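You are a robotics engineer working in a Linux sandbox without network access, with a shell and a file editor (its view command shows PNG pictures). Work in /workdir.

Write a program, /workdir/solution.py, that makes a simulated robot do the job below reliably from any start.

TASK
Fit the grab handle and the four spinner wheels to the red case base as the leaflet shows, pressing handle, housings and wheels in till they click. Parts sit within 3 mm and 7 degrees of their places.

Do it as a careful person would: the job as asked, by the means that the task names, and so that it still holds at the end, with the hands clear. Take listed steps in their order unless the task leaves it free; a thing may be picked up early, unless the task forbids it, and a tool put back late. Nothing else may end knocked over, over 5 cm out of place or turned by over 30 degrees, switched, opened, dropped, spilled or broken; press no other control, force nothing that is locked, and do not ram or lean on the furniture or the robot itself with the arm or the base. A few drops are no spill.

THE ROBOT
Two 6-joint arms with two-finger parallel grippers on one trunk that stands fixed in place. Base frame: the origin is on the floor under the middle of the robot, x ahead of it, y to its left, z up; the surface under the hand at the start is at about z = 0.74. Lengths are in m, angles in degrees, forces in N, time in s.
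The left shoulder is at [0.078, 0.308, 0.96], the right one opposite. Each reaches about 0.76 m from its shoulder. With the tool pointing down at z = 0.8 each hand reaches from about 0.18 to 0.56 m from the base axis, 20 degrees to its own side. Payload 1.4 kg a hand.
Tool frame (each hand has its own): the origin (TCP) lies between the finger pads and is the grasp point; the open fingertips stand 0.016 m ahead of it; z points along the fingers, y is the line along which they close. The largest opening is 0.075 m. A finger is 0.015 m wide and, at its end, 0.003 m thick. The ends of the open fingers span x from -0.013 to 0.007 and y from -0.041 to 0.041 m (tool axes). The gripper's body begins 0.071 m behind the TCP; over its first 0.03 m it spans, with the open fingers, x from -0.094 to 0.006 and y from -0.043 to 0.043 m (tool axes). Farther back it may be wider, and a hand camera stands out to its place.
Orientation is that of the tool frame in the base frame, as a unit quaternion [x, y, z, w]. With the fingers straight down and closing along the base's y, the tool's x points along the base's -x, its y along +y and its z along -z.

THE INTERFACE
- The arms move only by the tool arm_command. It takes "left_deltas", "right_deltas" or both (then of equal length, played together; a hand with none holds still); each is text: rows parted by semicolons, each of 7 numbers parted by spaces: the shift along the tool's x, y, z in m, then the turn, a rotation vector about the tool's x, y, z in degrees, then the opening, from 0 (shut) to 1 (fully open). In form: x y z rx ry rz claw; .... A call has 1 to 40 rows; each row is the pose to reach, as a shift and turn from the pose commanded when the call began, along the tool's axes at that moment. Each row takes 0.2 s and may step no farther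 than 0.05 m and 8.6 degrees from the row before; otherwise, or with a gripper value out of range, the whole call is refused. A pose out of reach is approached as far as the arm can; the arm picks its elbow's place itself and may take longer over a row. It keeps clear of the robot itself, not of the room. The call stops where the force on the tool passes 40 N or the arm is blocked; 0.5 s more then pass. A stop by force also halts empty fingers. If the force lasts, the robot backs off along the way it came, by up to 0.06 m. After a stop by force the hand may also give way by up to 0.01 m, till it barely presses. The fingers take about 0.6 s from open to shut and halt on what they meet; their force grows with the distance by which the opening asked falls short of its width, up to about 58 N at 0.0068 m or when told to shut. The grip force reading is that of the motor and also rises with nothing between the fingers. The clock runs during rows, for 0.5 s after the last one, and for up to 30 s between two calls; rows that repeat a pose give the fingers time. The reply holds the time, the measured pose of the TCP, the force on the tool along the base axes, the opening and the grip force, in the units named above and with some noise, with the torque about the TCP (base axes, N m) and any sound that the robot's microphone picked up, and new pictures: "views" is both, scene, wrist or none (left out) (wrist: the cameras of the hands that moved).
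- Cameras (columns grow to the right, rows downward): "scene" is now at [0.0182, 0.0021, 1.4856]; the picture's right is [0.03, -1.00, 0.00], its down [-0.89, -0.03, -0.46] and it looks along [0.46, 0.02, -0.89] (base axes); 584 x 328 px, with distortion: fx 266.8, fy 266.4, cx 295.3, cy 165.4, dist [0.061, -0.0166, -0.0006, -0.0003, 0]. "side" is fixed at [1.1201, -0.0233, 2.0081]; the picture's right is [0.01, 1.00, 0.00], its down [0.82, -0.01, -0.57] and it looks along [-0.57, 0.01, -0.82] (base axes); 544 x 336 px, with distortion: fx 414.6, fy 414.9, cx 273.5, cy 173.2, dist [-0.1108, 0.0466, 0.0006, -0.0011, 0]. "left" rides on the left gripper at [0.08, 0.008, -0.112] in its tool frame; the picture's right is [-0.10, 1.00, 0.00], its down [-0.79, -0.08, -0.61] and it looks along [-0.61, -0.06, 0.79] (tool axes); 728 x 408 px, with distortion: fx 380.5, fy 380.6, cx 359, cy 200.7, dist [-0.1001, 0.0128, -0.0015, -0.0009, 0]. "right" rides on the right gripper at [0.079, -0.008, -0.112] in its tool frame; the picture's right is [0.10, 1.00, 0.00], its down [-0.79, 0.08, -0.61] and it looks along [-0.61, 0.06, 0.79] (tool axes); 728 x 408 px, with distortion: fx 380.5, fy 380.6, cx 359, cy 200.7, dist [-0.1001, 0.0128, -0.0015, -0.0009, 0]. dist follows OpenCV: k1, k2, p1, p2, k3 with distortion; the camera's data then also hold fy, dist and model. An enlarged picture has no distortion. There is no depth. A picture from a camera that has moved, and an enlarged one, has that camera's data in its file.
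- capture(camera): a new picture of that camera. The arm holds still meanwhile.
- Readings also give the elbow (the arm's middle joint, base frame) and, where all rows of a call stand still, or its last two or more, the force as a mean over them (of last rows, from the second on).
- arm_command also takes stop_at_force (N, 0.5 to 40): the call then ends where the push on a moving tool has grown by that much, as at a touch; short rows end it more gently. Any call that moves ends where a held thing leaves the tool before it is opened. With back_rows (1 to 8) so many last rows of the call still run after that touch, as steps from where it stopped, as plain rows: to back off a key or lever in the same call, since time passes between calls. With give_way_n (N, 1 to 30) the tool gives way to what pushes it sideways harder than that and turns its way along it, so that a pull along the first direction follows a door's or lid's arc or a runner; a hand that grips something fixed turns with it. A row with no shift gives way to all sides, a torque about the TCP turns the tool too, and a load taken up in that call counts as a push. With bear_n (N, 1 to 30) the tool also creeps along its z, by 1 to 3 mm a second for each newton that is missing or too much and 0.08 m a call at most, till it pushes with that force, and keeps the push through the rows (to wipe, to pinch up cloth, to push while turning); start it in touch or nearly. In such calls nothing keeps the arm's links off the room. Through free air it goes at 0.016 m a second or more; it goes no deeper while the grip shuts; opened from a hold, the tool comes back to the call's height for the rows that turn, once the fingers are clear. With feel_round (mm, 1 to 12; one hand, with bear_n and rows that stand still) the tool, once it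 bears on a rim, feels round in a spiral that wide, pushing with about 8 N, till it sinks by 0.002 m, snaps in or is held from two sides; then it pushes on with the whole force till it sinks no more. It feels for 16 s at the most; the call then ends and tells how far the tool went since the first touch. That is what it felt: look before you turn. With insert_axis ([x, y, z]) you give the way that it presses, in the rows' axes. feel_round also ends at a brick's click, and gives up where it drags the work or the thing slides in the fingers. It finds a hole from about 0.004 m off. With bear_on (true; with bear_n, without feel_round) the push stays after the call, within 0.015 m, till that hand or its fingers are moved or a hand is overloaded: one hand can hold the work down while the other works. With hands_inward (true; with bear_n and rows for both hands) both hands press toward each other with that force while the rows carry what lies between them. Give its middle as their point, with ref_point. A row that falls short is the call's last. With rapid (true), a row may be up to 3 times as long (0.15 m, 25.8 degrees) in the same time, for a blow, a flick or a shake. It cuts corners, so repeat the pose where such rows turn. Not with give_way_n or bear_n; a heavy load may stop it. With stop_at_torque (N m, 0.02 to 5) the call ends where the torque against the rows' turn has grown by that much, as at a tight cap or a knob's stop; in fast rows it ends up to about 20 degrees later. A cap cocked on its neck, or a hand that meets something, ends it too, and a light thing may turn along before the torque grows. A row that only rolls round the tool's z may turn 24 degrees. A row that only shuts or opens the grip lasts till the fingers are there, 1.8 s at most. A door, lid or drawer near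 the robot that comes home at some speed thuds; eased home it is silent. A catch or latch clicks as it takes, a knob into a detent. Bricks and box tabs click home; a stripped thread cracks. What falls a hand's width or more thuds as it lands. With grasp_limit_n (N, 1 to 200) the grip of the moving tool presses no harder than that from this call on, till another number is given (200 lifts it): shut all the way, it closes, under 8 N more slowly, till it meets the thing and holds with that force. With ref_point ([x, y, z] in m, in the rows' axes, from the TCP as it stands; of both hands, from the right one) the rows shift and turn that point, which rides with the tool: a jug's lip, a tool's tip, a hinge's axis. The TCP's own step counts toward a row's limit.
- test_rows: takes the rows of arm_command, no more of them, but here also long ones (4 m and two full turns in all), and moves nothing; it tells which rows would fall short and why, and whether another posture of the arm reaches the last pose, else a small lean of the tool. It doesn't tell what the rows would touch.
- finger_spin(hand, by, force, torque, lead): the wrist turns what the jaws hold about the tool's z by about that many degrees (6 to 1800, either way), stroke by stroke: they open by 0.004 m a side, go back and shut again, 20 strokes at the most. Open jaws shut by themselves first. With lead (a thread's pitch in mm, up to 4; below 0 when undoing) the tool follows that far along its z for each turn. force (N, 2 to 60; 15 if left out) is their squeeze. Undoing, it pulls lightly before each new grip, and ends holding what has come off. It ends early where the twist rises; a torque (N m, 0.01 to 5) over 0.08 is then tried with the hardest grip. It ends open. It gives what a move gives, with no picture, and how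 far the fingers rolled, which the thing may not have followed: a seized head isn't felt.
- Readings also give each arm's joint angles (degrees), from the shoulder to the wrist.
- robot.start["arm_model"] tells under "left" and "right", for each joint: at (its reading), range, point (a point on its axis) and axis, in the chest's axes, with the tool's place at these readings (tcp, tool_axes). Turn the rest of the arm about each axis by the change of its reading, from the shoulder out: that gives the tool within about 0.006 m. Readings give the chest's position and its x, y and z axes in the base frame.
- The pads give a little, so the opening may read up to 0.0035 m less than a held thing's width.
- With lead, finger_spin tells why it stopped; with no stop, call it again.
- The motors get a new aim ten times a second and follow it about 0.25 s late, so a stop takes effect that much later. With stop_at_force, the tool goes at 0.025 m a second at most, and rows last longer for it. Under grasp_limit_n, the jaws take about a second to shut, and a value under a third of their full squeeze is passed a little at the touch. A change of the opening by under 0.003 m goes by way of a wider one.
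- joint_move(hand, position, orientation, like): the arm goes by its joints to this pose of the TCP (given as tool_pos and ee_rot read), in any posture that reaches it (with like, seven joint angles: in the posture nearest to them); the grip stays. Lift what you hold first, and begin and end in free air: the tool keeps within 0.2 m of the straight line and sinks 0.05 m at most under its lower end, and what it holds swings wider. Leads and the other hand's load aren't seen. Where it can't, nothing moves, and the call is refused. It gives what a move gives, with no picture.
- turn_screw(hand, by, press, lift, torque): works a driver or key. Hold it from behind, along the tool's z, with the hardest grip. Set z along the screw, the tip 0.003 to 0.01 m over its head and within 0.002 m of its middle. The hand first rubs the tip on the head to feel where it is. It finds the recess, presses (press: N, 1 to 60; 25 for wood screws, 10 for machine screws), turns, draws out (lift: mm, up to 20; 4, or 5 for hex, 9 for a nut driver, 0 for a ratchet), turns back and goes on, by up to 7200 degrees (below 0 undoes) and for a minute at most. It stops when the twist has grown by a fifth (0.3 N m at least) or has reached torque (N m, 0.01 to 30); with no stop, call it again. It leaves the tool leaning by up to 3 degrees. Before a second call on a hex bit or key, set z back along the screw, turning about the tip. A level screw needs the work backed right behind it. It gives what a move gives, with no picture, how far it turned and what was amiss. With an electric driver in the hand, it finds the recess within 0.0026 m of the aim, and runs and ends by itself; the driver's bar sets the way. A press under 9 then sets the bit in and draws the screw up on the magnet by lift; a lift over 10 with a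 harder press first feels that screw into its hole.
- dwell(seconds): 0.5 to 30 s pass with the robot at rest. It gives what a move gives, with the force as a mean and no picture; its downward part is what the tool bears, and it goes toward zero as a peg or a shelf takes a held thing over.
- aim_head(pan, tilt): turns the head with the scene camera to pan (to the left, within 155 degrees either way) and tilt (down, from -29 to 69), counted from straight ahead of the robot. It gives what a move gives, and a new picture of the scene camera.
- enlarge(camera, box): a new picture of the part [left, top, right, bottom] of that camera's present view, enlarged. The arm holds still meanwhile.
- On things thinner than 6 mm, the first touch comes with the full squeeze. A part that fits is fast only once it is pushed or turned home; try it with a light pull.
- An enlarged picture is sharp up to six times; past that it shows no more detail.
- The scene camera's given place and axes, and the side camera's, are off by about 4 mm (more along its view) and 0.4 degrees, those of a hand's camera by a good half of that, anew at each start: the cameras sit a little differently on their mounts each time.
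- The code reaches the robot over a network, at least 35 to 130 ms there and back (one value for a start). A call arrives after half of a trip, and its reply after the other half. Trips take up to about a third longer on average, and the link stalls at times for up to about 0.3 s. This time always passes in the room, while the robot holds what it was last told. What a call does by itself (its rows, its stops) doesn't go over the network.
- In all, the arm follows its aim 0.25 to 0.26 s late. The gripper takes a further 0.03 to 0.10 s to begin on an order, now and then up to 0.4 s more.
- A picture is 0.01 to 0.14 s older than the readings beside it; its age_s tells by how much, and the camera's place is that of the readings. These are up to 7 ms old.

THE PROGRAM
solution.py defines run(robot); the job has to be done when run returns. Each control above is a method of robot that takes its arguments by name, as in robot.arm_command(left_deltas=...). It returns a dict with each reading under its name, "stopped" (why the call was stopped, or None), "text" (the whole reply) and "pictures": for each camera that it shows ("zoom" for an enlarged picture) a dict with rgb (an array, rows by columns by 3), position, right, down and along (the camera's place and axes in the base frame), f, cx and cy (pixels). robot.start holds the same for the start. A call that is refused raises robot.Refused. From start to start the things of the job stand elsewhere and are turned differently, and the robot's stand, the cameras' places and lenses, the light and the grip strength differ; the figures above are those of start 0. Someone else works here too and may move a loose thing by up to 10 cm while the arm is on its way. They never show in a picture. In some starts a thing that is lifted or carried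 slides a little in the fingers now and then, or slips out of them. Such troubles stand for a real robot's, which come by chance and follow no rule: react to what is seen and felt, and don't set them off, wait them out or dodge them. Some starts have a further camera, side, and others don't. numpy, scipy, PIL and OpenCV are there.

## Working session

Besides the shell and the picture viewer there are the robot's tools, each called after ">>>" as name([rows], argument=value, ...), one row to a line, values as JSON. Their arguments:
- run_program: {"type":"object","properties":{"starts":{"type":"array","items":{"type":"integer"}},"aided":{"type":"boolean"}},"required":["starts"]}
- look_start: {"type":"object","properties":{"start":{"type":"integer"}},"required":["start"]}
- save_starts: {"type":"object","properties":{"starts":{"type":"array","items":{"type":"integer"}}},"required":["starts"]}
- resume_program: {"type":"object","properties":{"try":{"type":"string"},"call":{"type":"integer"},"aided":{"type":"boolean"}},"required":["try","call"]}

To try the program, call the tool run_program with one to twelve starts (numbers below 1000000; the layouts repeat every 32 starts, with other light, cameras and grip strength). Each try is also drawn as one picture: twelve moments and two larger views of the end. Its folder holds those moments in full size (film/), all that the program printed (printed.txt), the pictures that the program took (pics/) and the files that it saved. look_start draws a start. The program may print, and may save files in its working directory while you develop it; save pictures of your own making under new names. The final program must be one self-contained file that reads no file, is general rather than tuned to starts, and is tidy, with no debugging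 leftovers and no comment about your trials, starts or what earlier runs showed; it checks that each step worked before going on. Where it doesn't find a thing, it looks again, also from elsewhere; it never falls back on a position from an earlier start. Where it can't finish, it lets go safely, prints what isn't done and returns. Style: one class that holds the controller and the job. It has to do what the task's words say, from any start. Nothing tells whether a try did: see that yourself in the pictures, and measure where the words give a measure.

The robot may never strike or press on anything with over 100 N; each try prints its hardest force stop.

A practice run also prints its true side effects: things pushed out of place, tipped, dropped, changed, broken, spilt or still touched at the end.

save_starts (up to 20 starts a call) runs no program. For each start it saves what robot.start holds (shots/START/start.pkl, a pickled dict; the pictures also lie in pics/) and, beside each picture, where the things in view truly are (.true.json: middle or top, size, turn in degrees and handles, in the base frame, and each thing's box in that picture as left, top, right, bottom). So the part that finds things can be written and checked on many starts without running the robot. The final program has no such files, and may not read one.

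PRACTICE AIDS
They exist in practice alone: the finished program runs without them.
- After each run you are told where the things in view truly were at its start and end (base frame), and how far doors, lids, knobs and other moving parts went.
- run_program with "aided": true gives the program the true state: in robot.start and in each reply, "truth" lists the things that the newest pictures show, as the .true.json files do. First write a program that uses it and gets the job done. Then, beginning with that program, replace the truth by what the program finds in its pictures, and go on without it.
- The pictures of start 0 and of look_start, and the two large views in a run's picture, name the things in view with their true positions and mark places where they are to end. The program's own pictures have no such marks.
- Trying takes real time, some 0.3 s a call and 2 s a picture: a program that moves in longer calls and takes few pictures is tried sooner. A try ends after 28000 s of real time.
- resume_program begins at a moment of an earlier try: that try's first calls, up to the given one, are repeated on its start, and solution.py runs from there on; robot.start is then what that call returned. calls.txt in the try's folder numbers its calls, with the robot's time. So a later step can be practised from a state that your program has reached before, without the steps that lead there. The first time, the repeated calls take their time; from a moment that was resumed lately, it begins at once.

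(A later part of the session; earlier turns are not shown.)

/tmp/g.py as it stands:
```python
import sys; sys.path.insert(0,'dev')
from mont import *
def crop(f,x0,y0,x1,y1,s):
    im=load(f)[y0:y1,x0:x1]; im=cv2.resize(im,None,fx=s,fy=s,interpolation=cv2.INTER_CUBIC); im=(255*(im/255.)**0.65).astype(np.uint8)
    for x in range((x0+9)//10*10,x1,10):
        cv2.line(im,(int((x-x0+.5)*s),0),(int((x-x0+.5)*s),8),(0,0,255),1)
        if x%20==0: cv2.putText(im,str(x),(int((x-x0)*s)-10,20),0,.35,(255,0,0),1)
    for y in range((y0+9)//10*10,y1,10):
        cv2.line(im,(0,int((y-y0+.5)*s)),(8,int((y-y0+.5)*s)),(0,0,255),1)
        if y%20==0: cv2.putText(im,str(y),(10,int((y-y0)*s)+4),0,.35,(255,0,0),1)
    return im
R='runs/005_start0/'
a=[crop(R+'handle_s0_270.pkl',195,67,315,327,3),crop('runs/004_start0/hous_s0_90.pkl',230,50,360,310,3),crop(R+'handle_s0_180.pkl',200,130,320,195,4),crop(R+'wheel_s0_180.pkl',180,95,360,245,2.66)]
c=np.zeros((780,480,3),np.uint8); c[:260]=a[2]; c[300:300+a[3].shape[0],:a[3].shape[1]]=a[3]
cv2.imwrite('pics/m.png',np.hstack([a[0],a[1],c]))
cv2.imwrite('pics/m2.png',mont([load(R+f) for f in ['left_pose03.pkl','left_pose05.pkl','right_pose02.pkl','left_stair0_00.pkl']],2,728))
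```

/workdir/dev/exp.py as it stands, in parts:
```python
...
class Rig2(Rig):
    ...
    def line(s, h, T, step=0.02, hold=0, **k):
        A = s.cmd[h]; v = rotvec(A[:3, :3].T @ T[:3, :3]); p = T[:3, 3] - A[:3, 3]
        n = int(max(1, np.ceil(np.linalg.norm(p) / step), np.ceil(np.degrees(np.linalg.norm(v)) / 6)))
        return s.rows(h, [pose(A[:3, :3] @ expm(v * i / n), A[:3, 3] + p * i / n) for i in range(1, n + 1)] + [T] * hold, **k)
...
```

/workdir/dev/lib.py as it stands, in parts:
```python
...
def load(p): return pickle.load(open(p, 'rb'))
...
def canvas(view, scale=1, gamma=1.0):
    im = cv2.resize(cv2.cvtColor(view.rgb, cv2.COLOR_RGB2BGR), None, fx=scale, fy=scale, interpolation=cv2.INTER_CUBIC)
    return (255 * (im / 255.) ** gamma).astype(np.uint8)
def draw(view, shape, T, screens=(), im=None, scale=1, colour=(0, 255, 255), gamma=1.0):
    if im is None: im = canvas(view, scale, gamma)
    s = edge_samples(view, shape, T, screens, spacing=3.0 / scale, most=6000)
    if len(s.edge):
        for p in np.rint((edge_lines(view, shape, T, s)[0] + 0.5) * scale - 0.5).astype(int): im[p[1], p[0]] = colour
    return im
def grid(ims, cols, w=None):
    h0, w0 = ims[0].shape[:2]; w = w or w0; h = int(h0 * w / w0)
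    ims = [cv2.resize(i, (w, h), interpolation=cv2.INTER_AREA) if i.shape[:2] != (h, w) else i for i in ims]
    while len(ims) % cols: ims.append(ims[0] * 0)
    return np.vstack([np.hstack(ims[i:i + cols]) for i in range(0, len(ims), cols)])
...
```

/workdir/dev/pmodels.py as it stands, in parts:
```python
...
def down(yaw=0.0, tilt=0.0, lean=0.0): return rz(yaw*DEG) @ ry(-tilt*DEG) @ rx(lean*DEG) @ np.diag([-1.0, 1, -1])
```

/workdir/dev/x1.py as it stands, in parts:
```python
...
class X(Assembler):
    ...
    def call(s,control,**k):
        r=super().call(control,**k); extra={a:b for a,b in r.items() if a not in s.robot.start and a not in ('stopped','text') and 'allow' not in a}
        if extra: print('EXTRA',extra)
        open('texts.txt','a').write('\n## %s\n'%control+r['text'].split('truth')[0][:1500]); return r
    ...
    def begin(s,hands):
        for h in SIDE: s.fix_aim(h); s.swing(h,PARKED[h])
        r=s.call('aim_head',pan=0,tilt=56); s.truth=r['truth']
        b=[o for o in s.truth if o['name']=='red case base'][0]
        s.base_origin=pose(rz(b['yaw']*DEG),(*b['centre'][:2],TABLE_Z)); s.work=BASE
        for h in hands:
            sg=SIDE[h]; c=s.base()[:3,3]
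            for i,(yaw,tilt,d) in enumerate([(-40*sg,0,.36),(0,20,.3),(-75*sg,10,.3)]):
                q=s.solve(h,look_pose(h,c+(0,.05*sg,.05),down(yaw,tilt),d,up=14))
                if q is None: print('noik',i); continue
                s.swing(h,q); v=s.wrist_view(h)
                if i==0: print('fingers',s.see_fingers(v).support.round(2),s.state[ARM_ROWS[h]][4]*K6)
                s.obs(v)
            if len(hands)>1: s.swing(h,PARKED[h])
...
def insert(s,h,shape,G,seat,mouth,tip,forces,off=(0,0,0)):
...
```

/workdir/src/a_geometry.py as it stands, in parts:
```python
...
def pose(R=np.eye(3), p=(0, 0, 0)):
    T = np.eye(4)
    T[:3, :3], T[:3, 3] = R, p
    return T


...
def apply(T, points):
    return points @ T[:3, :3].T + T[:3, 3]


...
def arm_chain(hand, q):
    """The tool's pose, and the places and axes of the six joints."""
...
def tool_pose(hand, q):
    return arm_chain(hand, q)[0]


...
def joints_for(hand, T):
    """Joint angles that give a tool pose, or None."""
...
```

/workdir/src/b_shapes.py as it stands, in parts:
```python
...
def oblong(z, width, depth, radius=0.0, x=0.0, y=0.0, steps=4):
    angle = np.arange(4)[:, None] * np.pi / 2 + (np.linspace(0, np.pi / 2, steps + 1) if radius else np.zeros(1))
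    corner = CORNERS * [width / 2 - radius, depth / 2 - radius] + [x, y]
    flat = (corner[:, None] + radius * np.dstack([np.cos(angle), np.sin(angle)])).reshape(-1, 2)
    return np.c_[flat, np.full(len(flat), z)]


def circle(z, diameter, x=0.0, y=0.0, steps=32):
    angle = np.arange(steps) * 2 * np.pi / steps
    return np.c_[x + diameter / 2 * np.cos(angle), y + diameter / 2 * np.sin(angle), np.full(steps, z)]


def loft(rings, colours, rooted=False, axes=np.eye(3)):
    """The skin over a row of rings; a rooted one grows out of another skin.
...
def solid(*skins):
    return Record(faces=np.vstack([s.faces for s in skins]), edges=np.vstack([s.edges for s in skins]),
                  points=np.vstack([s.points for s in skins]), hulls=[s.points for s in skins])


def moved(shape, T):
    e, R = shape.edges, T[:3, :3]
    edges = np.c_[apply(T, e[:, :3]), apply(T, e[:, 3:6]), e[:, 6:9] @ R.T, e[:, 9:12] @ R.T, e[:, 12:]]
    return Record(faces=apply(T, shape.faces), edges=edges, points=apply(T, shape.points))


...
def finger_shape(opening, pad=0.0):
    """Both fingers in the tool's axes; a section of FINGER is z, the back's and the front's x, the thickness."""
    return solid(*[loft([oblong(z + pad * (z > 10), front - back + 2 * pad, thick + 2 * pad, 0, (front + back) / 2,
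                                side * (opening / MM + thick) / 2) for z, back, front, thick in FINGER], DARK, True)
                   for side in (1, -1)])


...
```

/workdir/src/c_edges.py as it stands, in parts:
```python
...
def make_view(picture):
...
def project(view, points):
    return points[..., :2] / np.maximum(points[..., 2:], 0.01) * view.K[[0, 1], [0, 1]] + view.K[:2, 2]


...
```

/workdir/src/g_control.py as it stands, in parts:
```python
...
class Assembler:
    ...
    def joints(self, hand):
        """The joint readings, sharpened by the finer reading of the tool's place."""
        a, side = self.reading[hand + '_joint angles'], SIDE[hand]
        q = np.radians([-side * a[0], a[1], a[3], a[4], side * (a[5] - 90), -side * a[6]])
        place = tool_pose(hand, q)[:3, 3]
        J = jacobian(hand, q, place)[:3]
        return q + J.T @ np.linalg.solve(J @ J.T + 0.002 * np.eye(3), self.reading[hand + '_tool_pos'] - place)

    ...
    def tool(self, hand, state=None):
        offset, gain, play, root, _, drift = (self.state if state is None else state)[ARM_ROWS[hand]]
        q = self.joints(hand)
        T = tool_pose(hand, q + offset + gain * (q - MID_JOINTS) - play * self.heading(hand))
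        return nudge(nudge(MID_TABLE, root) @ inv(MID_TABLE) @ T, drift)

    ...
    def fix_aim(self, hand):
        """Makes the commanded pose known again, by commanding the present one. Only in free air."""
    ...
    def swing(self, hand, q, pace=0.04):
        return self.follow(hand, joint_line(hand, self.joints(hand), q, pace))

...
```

```bash
cd /workdir
cat > solution.py <<'E'
import sys
sys.path.insert(0, '/workdir/dev')
from x1 import *
def run(robot):
    s=X(robot)
    for h in SIDE: s.fix_aim(h); s.swing(h,PARKED[h])
    s.call('aim_head',pan=25,tilt=45); h='left'
    for i,roll in enumerate((0,90,-90)):
        R=rz(-40*DEG)@ry(-40*DEG)@np.diag([-1.,1,-1])@rz(roll*DEG)
        s.swing(h,joints_for(h,pose(R,(.52,-.02,.98))))
        for cam in ('scene','side'):
            p=s.call('capture',camera=cam)['pictures'][cam]; v=make_view(p); u=project(v,apply(inv(v.pose)@s.tool(h),np.array([0,0,-.15])))
            w=p['f']*.33/np.linalg.norm(v.pose[:3,3]-s.tool(h)[:3,3])*1.1
            box=np.clip(np.r_[u-(w,w*.6),u+(w,w*.6)],0,np.r_[v.size,v.size])
            z=s.call('enlarge',camera=cam,box=[int(b) for b in box])['pictures']['zoom']
            pickle.dump((z,s.joints(h)),open(f'{cam}{i}.pkl','wb'))
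    for h in SIDE:
        for i,yaw in enumerate((90,0,-90)):
            s.swing('left',joints_for('left',pose(down(yaw-20,0),(.36,.12,1.0))))
            if h=='left': continue
            s.swing(h,joints_for(h,pose(rz(62*DEG)@ry(-115*DEG)@np.diag([-1.,1,-1]),(.26,-.12,1.12)))) if i==0 and joints_for(h,pose(rz(62*DEG)@ry(-115*DEG)@np.diag([-1.,1,-1]),(.26,-.12,1.12))) is not None else None
            p=s.call('capture',camera=h)['pictures'][h]; pickle.dump((p,s.joints('left')),open(f'w{i}.pkl','wb'))
E
sed -i 's/    for h in SIDE:\n        for i,yaw//' solution.py; python3 - <<'E'
s=open('/workdir/solution.py').read(); s=s[:s.index("    for h in SIDE:\n        for i,yaw")]; open('/workdir/solution.py','w').write(s)
E
```

```text
(no output)
```

>>> run_program(starts=[0])

```text
start 0: the program ran to its end; ended at 24 s after 21 calls; force stops 0; side effects: none; picture: runs/010_start0/film.png
truly, at the start (base frame, m): red case base middle [0.413, -0.001, 0.767], turned -90.0 degrees; wheel fork middle [0.38, 0.225, 0.754], turned -165.0 degrees; wheel fork middle [0.471, 0.289, 0.76], turned -106.0 degrees; wheel fork middle [0.588, 0.02, 0.753], turned 26.0 degrees; wheel fork middle [0.55, 0.096, 0.754], turned 37.0 degrees; swivel housing middle [0.516, 0.408, 0.754], turned 0.0 degrees; twin wheel middle [0.243, -0.069, 0.765], turned -99.0 degrees; swivel housing middle [0.265, 0.329, 0.754], turned -168.0 degrees; twin wheel middle [0.327, -0.32, 0.765], turned 123.0 degrees; swivel housing middle [0.261, 0.003, 0.754], turned -72.0 degrees; twin wheel middle [0.462, -0.424, 0.765], turned -108.0 degrees; swivel housing middle [0.267, 0.177, 0.754], turned -164.0 degrees; twin wheel middle [0.597, -0.403, 0.765], turned -158.0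 degrees; grab handle middle [0.286, -0.278, 0.758], turned 88.0 degrees; wheel stand middle [0.473, -0.277, 0.745], turned -84.0 degrees; fork stand middle [0.498, 0.272, 0.752], turned -107.0 degrees
truly, at the end (base frame, m): red case base middle [0.413, -0.001, 0.767], turned -90.0 degrees; wheel fork middle [0.38, 0.225, 0.754], turned -165.0 degrees; wheel fork middle [0.471, 0.289, 0.76], turned -106.0 degrees; wheel fork middle [0.588, 0.02, 0.753], turned 26.0 degrees; wheel fork middle [0.55, 0.096, 0.754], turned 37.0 degrees; swivel housing middle [0.516, 0.408, 0.754], turned 0.0 degrees; twin wheel middle [0.243, -0.069, 0.765], turned -99.0 degrees; swivel housing middle [0.265, 0.329, 0.754], turned -168.0 degrees; twin wheel middle [0.327, -0.32, 0.765], turned 123.0 degrees; swivel housing middle [0.261, 0.003, 0.754], turned -72.0 degrees; twin wheel middle [0.462, -0.424, 0.765], turned -108.0 degrees; swivel housing middle [0.267, 0.177, 0.754], turned -164.0 degrees; twin wheel middle [0.597, -0.403, 0.765], turned -158.0 degrees; grab handle middle [0.286, -0.278, 0.758], turned 88.0 degrees; leaflet middle [0.721, 0.055, 0.873], turned -93.0 degrees; wheel stand middle [0.473, -0.277, 0.745], turned -84.0 degrees
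EXTRA {'taken': ''}
EXTRA {'2.05 times; it has an f, cx and cy of its own': ''}
EXTRA {'taken': ''}
EXTRA {'2.12 times; it has an f, cx and cy of its own': ''}
EXTRA {'taken': ''}
EXTRA {'2.06 times; it has an f, cx and cy of its own': ''}
EXTRA {'taken': ''}
EXTRA {'2.12 times; it has an f, cx and cy of its own': ''}
EXTRA {'taken': ''}
EXTRA {'2.05 times; it has an f, cx and cy of its own': ''}
EXTRA {'taken': ''}
EXTRA {'2.12 times; it has an f, cx and cy of its own': ''}
```

```bash
cd /workdir; cat > /tmp/h1.py <<'E'
import sys; sys.path.insert(0,'/workdir/dev')
from lib import *
ims=[]
for f in ('scene0','scene1','scene2','side0','side1','side2'):
    z,q=load(f'/workdir/runs/010_start0/{f}.pkl'); v=make_view(z)
    T=inv(v.pose)@tool_pose('left',q+np.radians([1.0,1.9,-1.6,1.7,-.6,1.1]))
    S=2.2; gx,gz=np.meshgrid(np.arange(-130,130,1/S),np.arange(40,-300,-1/S),indexing='ij')
    X=np.dstack([gx*0,gx,gz] if f[-1]=='0' else [gx,gx*0,gz])*MM
    im=cv2.remap(canvas(v,1,.6),project(v,apply(T,X)).astype(np.float32),None,cv2.INTER_CUBIC)
    for t in range(-120,130,20): cv2.line(im,(0,int((t+130)*S)),(2000,int((t+130)*S)),(0,255,255) if t==0 else (0,150,150)); cv2.putText(im,str(t),(2,int((t+130)*S)),0,.4,(255,255,0))
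    for t in range(20,-300,-20): cv2.line(im,(int((40-t)*S),0),(int((40-t)*S),2000),(0,255,255) if t==0 else (0,150,150)); cv2.putText(im,str(-t),(int((40-t)*S),12),0,.4,(255,255,0))
    print(f,'view dir in tool',(inv(T)[:3,3]/np.linalg.norm(inv(T)[:3,3])),np.linalg.norm(T[:3,3]),apply(inv(tool_pose('left',q)),arm_chain('left',q)[1][3:5])*1000); ims.append(im)
cv2.imwrite('/tmp/v/a.png',grid(ims,3,650))
E
python3 /tmp/h1.py
```

```text
scene0 view dir in tool [-0.02 -0.39 -0.92] 0.7315648390469813 [[ -44.42   -5.02 -240.13]
 [ -44.     -0.   -166.3 ]]
scene1 view dir in tool [-0.38  0.01 -0.92] 0.7372173064613435 [[ -44.4    0.  -240.3]
 [ -44.     0.  -166.3]]
scene2 view dir in tool [ 0.39 -0.01 -0.92] 0.7350949129842282 [[ -34.07   -1.61 -239.61]
 [ -44.      0.   -166.3 ]]
side0 view dir in tool [-0.84  0.32 -0.45] 1.1976163576259042 [[ -44.42   -5.02 -240.13]
 [ -44.     -0.   -166.3 ]]
side1 view dir in tool [ 0.32  0.83 -0.45] 1.2008708470928702 [[ -44.4    0.  -240.3]
 [ -44.     0.  -166.3]]
side2 view dir in tool [-0.31 -0.84 -0.45] 1.1989229137841901 [[ -34.07   -1.61 -239.61]
 [ -44.      0.   -166.3 ]]
```

View /tmp/v/a.png

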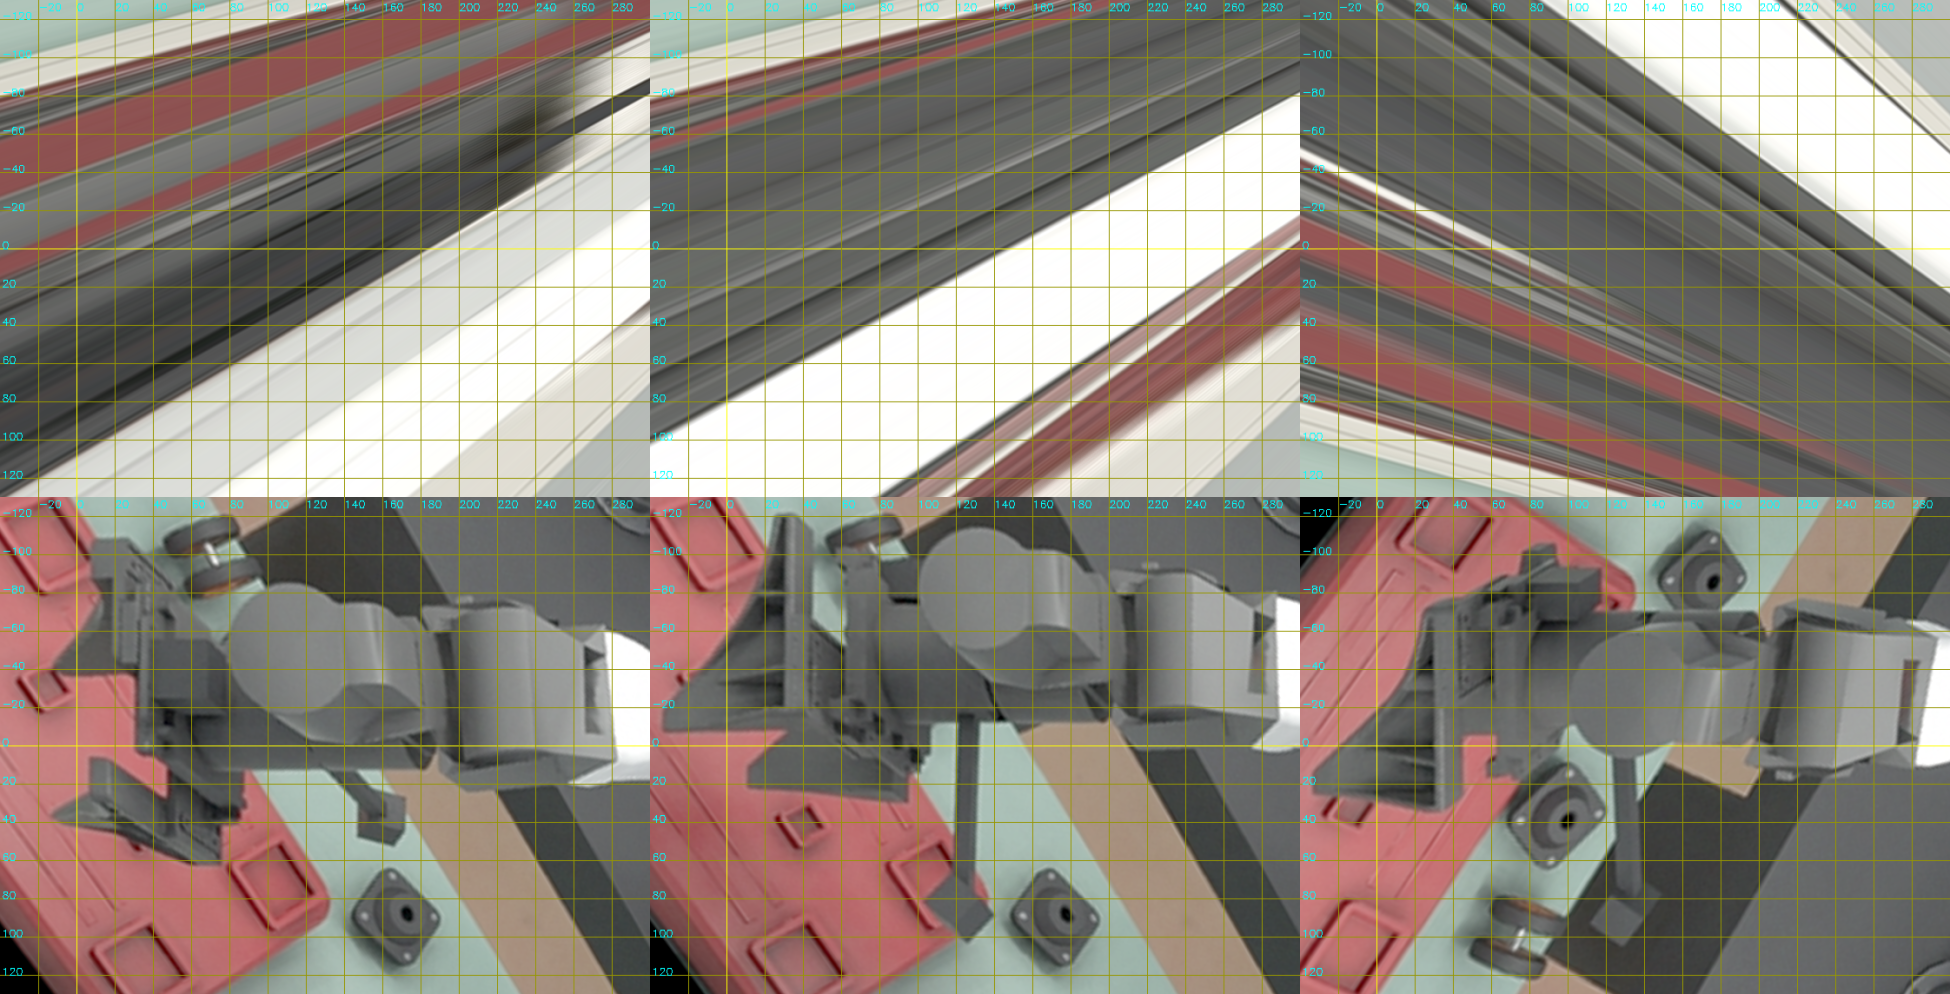

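```bash
cd /workdir; cat > /tmp/h1.py <<'E'
import sys; sys.path.insert(0,'/workdir/dev')
from lib import *
def box(x0,x1,y0,y1,z0,z1): return loft([oblong(z,x1-x0,y1-y0,0,(x0+x1)/2,(y0+y1)/2) for z in (z0,z1)],DARK)
H=solid(moved(finger_shape(.075),np.eye(4)),box(-94,8,-43,43,-101,-71),box(-90,10,37,63,-72,-58),box(-90,10,-63,-37,-72,-58),loft([circle(z,62,-44,0,12) for z in(-200,-101)],DARK),box(74,104,-6,22,-138,-106))
ims=[]
for f in ('scene0','scene1','scene2','side0','side1','side2'):
    z,q=load(f'/workdir/runs/010_start0/{f}.pkl'); v=make_view(z); q=q+np.radians([1.0,1.9,-1.6,1.7,-.6,1.1])
    T=inv(v.pose)@tool_pose('left',q); im=draw(v,H,T,scale=2,gamma=.6)
    for p in arm_chain('left',q)[1][2:5]:
        c=apply(inv(v.pose),p); cv2.circle(im,(project(v,c)*2).astype(int),int(2*v.K[0,0]*.05/c[2]),(255,255,0))
    u=(project(v,apply(T,np.array([-.02,0,-.11])))*2).astype(int); ims.append(cv2.getRectSubPix(im,(660,600),u.astype(float).tolist()))
cv2.imwrite('/tmp/v/a.png',grid(ims,3,600))
E
python3 /tmp/h1.py
```

```text
(no output)
```

View /tmp/v/a.png

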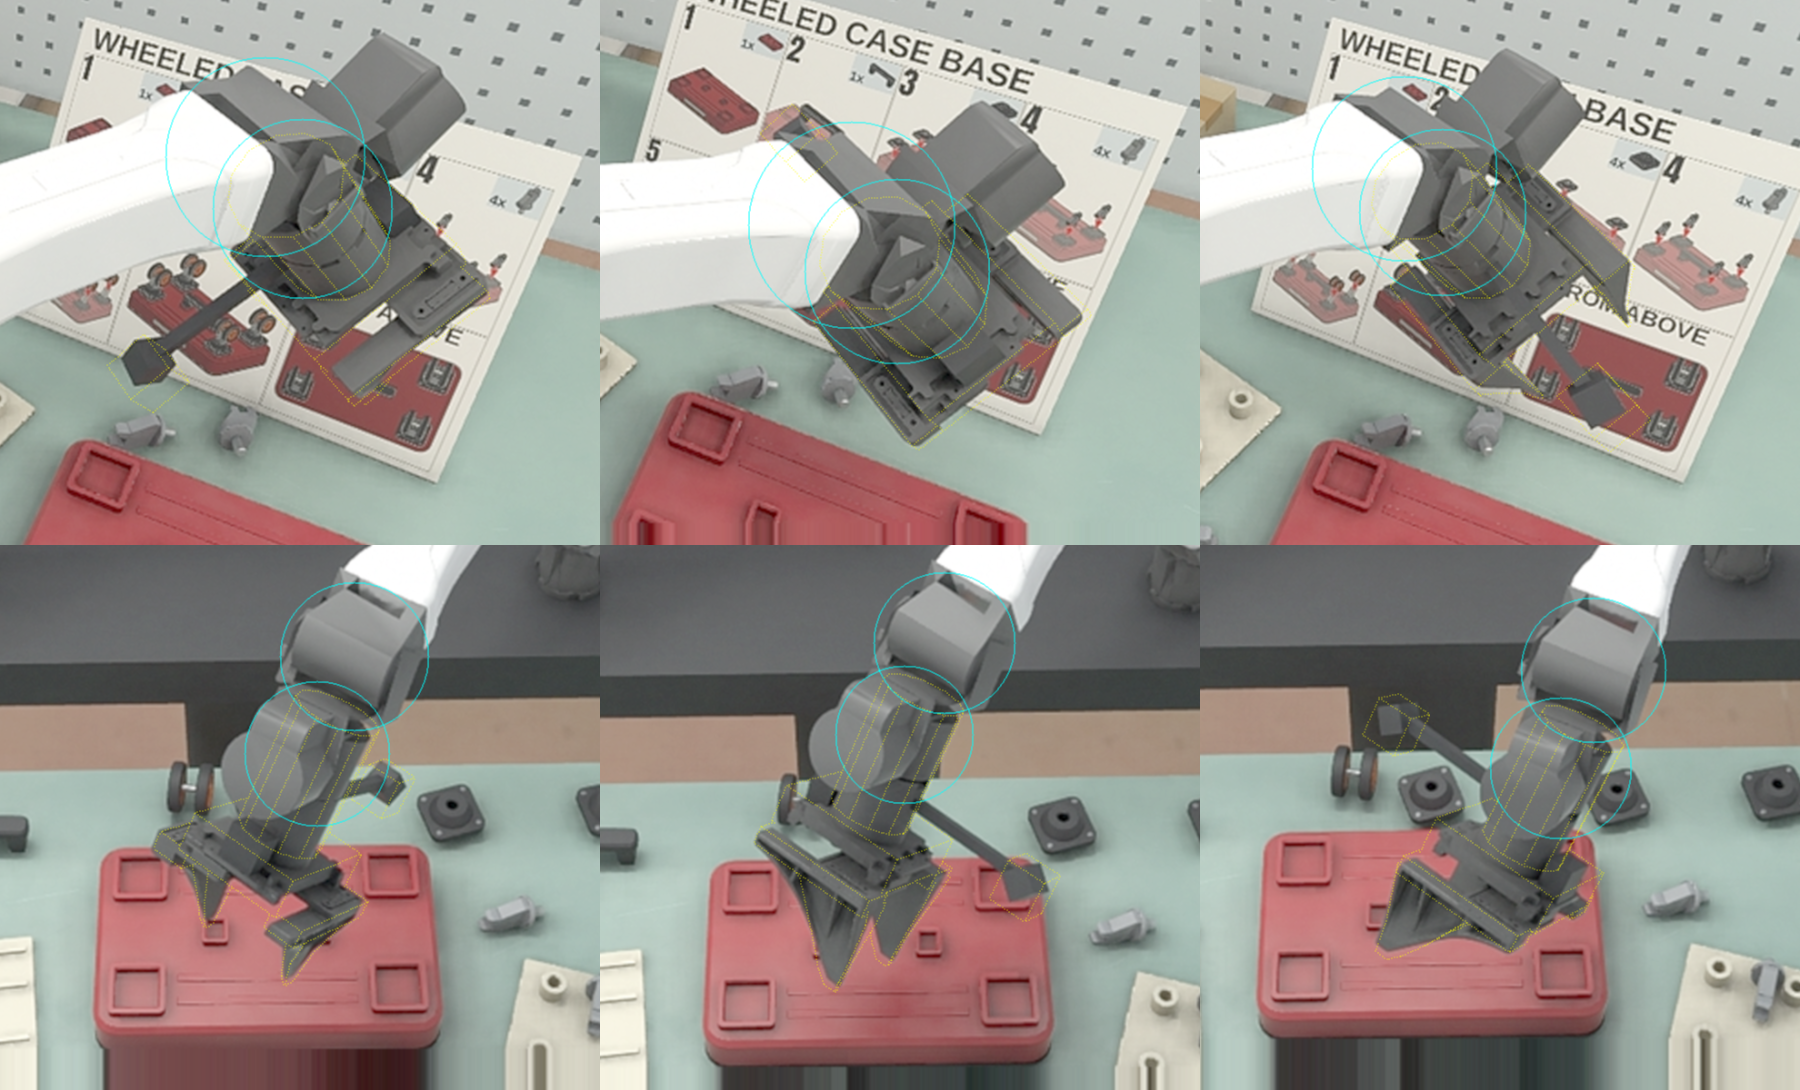

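```bash
cd /workdir
cat > /tmp/r1.py <<'E'
import sys; sys.path.insert(0,'/workdir/dev')
from pmodels import *
from collections import Counter
def truth(n):
    seen=[]
    for f in glob.glob(f'/workdir/shots/{n}/pics/000_*.true.json'):
        t=json.load(open(f)); t=t if isinstance(t,list) else t.get('things',t)
        for o in t:
            if not any(o['name']==s['name'] and o['centre']==s['centre'] for s in seen): seen.append(o)
    return seen
if __name__=='__main__':
  C=Counter()
  for n in range(16):
    t=truth(n); b=[o for o in t if 'base' in o['name']][0]; B=pose(rz(b['yaw']*DEG),(*b['centre'][:2],.74))
    C.update(o['tilt'] for o in t if o['name']=='wheel fork')
    out=[]
    for c in CORNERS*(.112,.057):
        W=B@pose(p=(c[0],c[1]+.013,.104)); s=''
        for h in SIDE:
            ok=[th for th in range(-70,71,5) if any(joints_for(h,W@pose(rx(th*DEG)@down(90+fl),(0,0,0))) is not None for fl in (0,180))]
            s+=' %s%s'%(h[0],'[%d,%d]'%(ok[0],ok[-1]) if ok else '-')
        out.append('(%.2f,%.2f)'%tuple(W[:2,3])+s)
    hd=[(h[0],[th for th in range(-60,61,10) if any(joints_for(h,B@pose(ry(th*DEG)@down(fl),(0,0,.08))) is not None for fl in (0,180))]) for h in SIDE]
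    print(n,b['yaw'],' | '.join(out),'H',[(a,l[0],l[-1]) for a,l in hd if l])
  print(C)
E
python3 /tmp/r1.py
```

```text
0 -90.0 (0.48,-0.11) l[35,70] r[0,70] | (0.48,0.11) l[0,70] r[35,70] | (0.37,0.11) l[-25,70] r[10,70] | (0.37,-0.11) l[10,70] r[-25,70] H [('l', -60, 10), ('r', -10, 60)]
1 -90.0 (0.53,-0.03) l[25,70] r[15,70] | (0.53,0.19) l[0,70] r[70,70] | (0.41,0.19) l[-20,70] r[50,70] | (0.41,-0.03) l[0,70] r[-10,70] H [('l', -60, 20), ('r', 20, 60)]
2 -92.0 (0.50,-0.18) l[60,70] r[0,70] | (0.51,0.04) l[15,70] r[25,70] | (0.40,0.05) l[-10,70] r[0,70] | (0.39,-0.18) l[35,70] r[-25,70] H [('l', -60, -20), ('r', -20, 60)]
3 87.0 (0.33,0.10) l[-70,30] r[-70,0] | (0.32,-0.12) l[-70,-5] r[-70,35] | (0.44,-0.13) l[-70,-30] r[-70,15] | (0.45,0.10) l[-70,5] r[-70,-25] H [('l', -10, 60), ('r', -60, 10)]
4 -88.0 (0.53,-0.10) l[45,70] r[10,70] | (0.53,0.13) l[5,70] r[45,70] | (0.41,0.12) l[-15,70] r[25,70] | (0.42,-0.10) l[20,70] r[-15,70] H [('l', -60, 0), ('r', 10, 60)]
5 -90.0 (0.42,-0.18) l[45,70] r[-15,70] | (0.42,0.04) l[-5,70] r[5,70] | (0.31,0.04) l[-30,70] r[-20,70] | (0.31,-0.18) l[5,70] r[-40,65] H [('l', -60, 0), ('r', -30, 60)]
6 -91.0 (0.59,-0.06) l[45,70] r[30,70] | (0.59,0.16) l[20,70] r- | (0.48,0.17) l[-5,70] r[50,70] | (0.48,-0.06) l[20,70] r[0,70] H [('l', -60, 10), ('r', 40, 60)]
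7 -90.0 (0.48,-0.08) l[25,70] r[0,70] | (0.48,0.14) l[-5,70] r[40,70] | (0.36,0.14) l[-25,70] r[10,70] | (0.36,-0.08) l[0,70] r[-25,70] H [('l', -60, 10), ('r', 0, 60)]
8 -89.0 (0.48,-0.09) l[30,70] r[0,70] | (0.47,0.14) l[-5,70] r[40,70] | (0.36,0.13) l[-25,70] r[15,70] | (0.36,-0.09) l[5,70] r[-25,70] H [('l', -60, 10), ('r', 0, 60)]
9 -37.0 (0.57,0.10) l[30,70] r[45,70] | (0.39,0.23) l[-45,70] r[40,70] | (0.33,0.14) l[-70,70] r[10,70] | (0.50,0.01) l- r[20,70] H [('l', -60, 10)]
10 -92.0 (0.60,-0.02) l[45,70] r[35,70] | (0.61,0.20) l[20,70] r- | (0.50,0.20) l[-5,70] r[70,70] | (0.49,-0.02) l[15,70] r[10,70] H [('l', -60, 10), ('r', 50, 60)]
11 -90.0 (0.42,0.02) l[-5,70] r[0,70] | (0.42,0.24) l[-20,70] r[70,70] | (0.31,0.24) l[-40,55] r[50,70] | (0.31,0.02) l[-25,70] r[-25,70] H [('l', -60, 40), ('r', 10, 60)]
12 -90.0 (0.53,-0.03) l[25,70] r[15,70] | (0.53,0.19) l[0,70] r[70,70] | (0.41,0.19) l[-20,70] r[50,70] | (0.41,-0.03) l[0,70] r[-10,70] H [('l', -60, 20), ('r', 20, 60)]
13 -84.0 (0.50,-0.11) l[40,70] r[5,70] | (0.48,0.11) l[-5,70] r[35,70] | (0.36,0.10) l[-25,70] r[5,70] | (0.39,-0.12) l[0,70] r[-20,70] H [('l', -60, 0), ('r', -10, 60)]
14 -179.0 (0.30,-0.07) l[-10,70] r[-70,35] | (0.52,-0.07) l[35,70] r[-70,10] | (0.52,0.05) l[-5,70] r[-70,-35] | (0.29,0.05) l[-30,70] r[-70,15] H [('l', -10, 60), ('r', 0, 60)]
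15 8.0 (0.46,0.10) l[-70,15] r[30,70] | (0.24,0.07) l[-70,35] r[-15,70] | (0.25,-0.05) l[-70,15] r[-35,70] | (0.48,-0.01) l[-70,-15] r[-10,70] H [('l', -60, 20), ('r', -60, 10)]
Counter({68: 40, 105: 13, 66: 4, 56: 2, 69: 2, 108: 1, 94: 1, 72: 1})
```

```bash
cd /workdir; ls; wc -l src/*.py dev/*.py
```

```text
dev
pics
runs
shots
solution.py
src
start0
  153 src/a_geometry.py
  108 src/b_shapes.py
  135 src/c_edges.py
  206 src/g_control.py
   32 dev/bundle.py
   76 dev/exp.py
   53 dev/kin.py
   46 dev/lib.py
   74 dev/models.py
   18 dev/mont.py
   49 dev/pmodels.py
  195 dev/vis.py
   87 dev/x1.py
 1232 total
```

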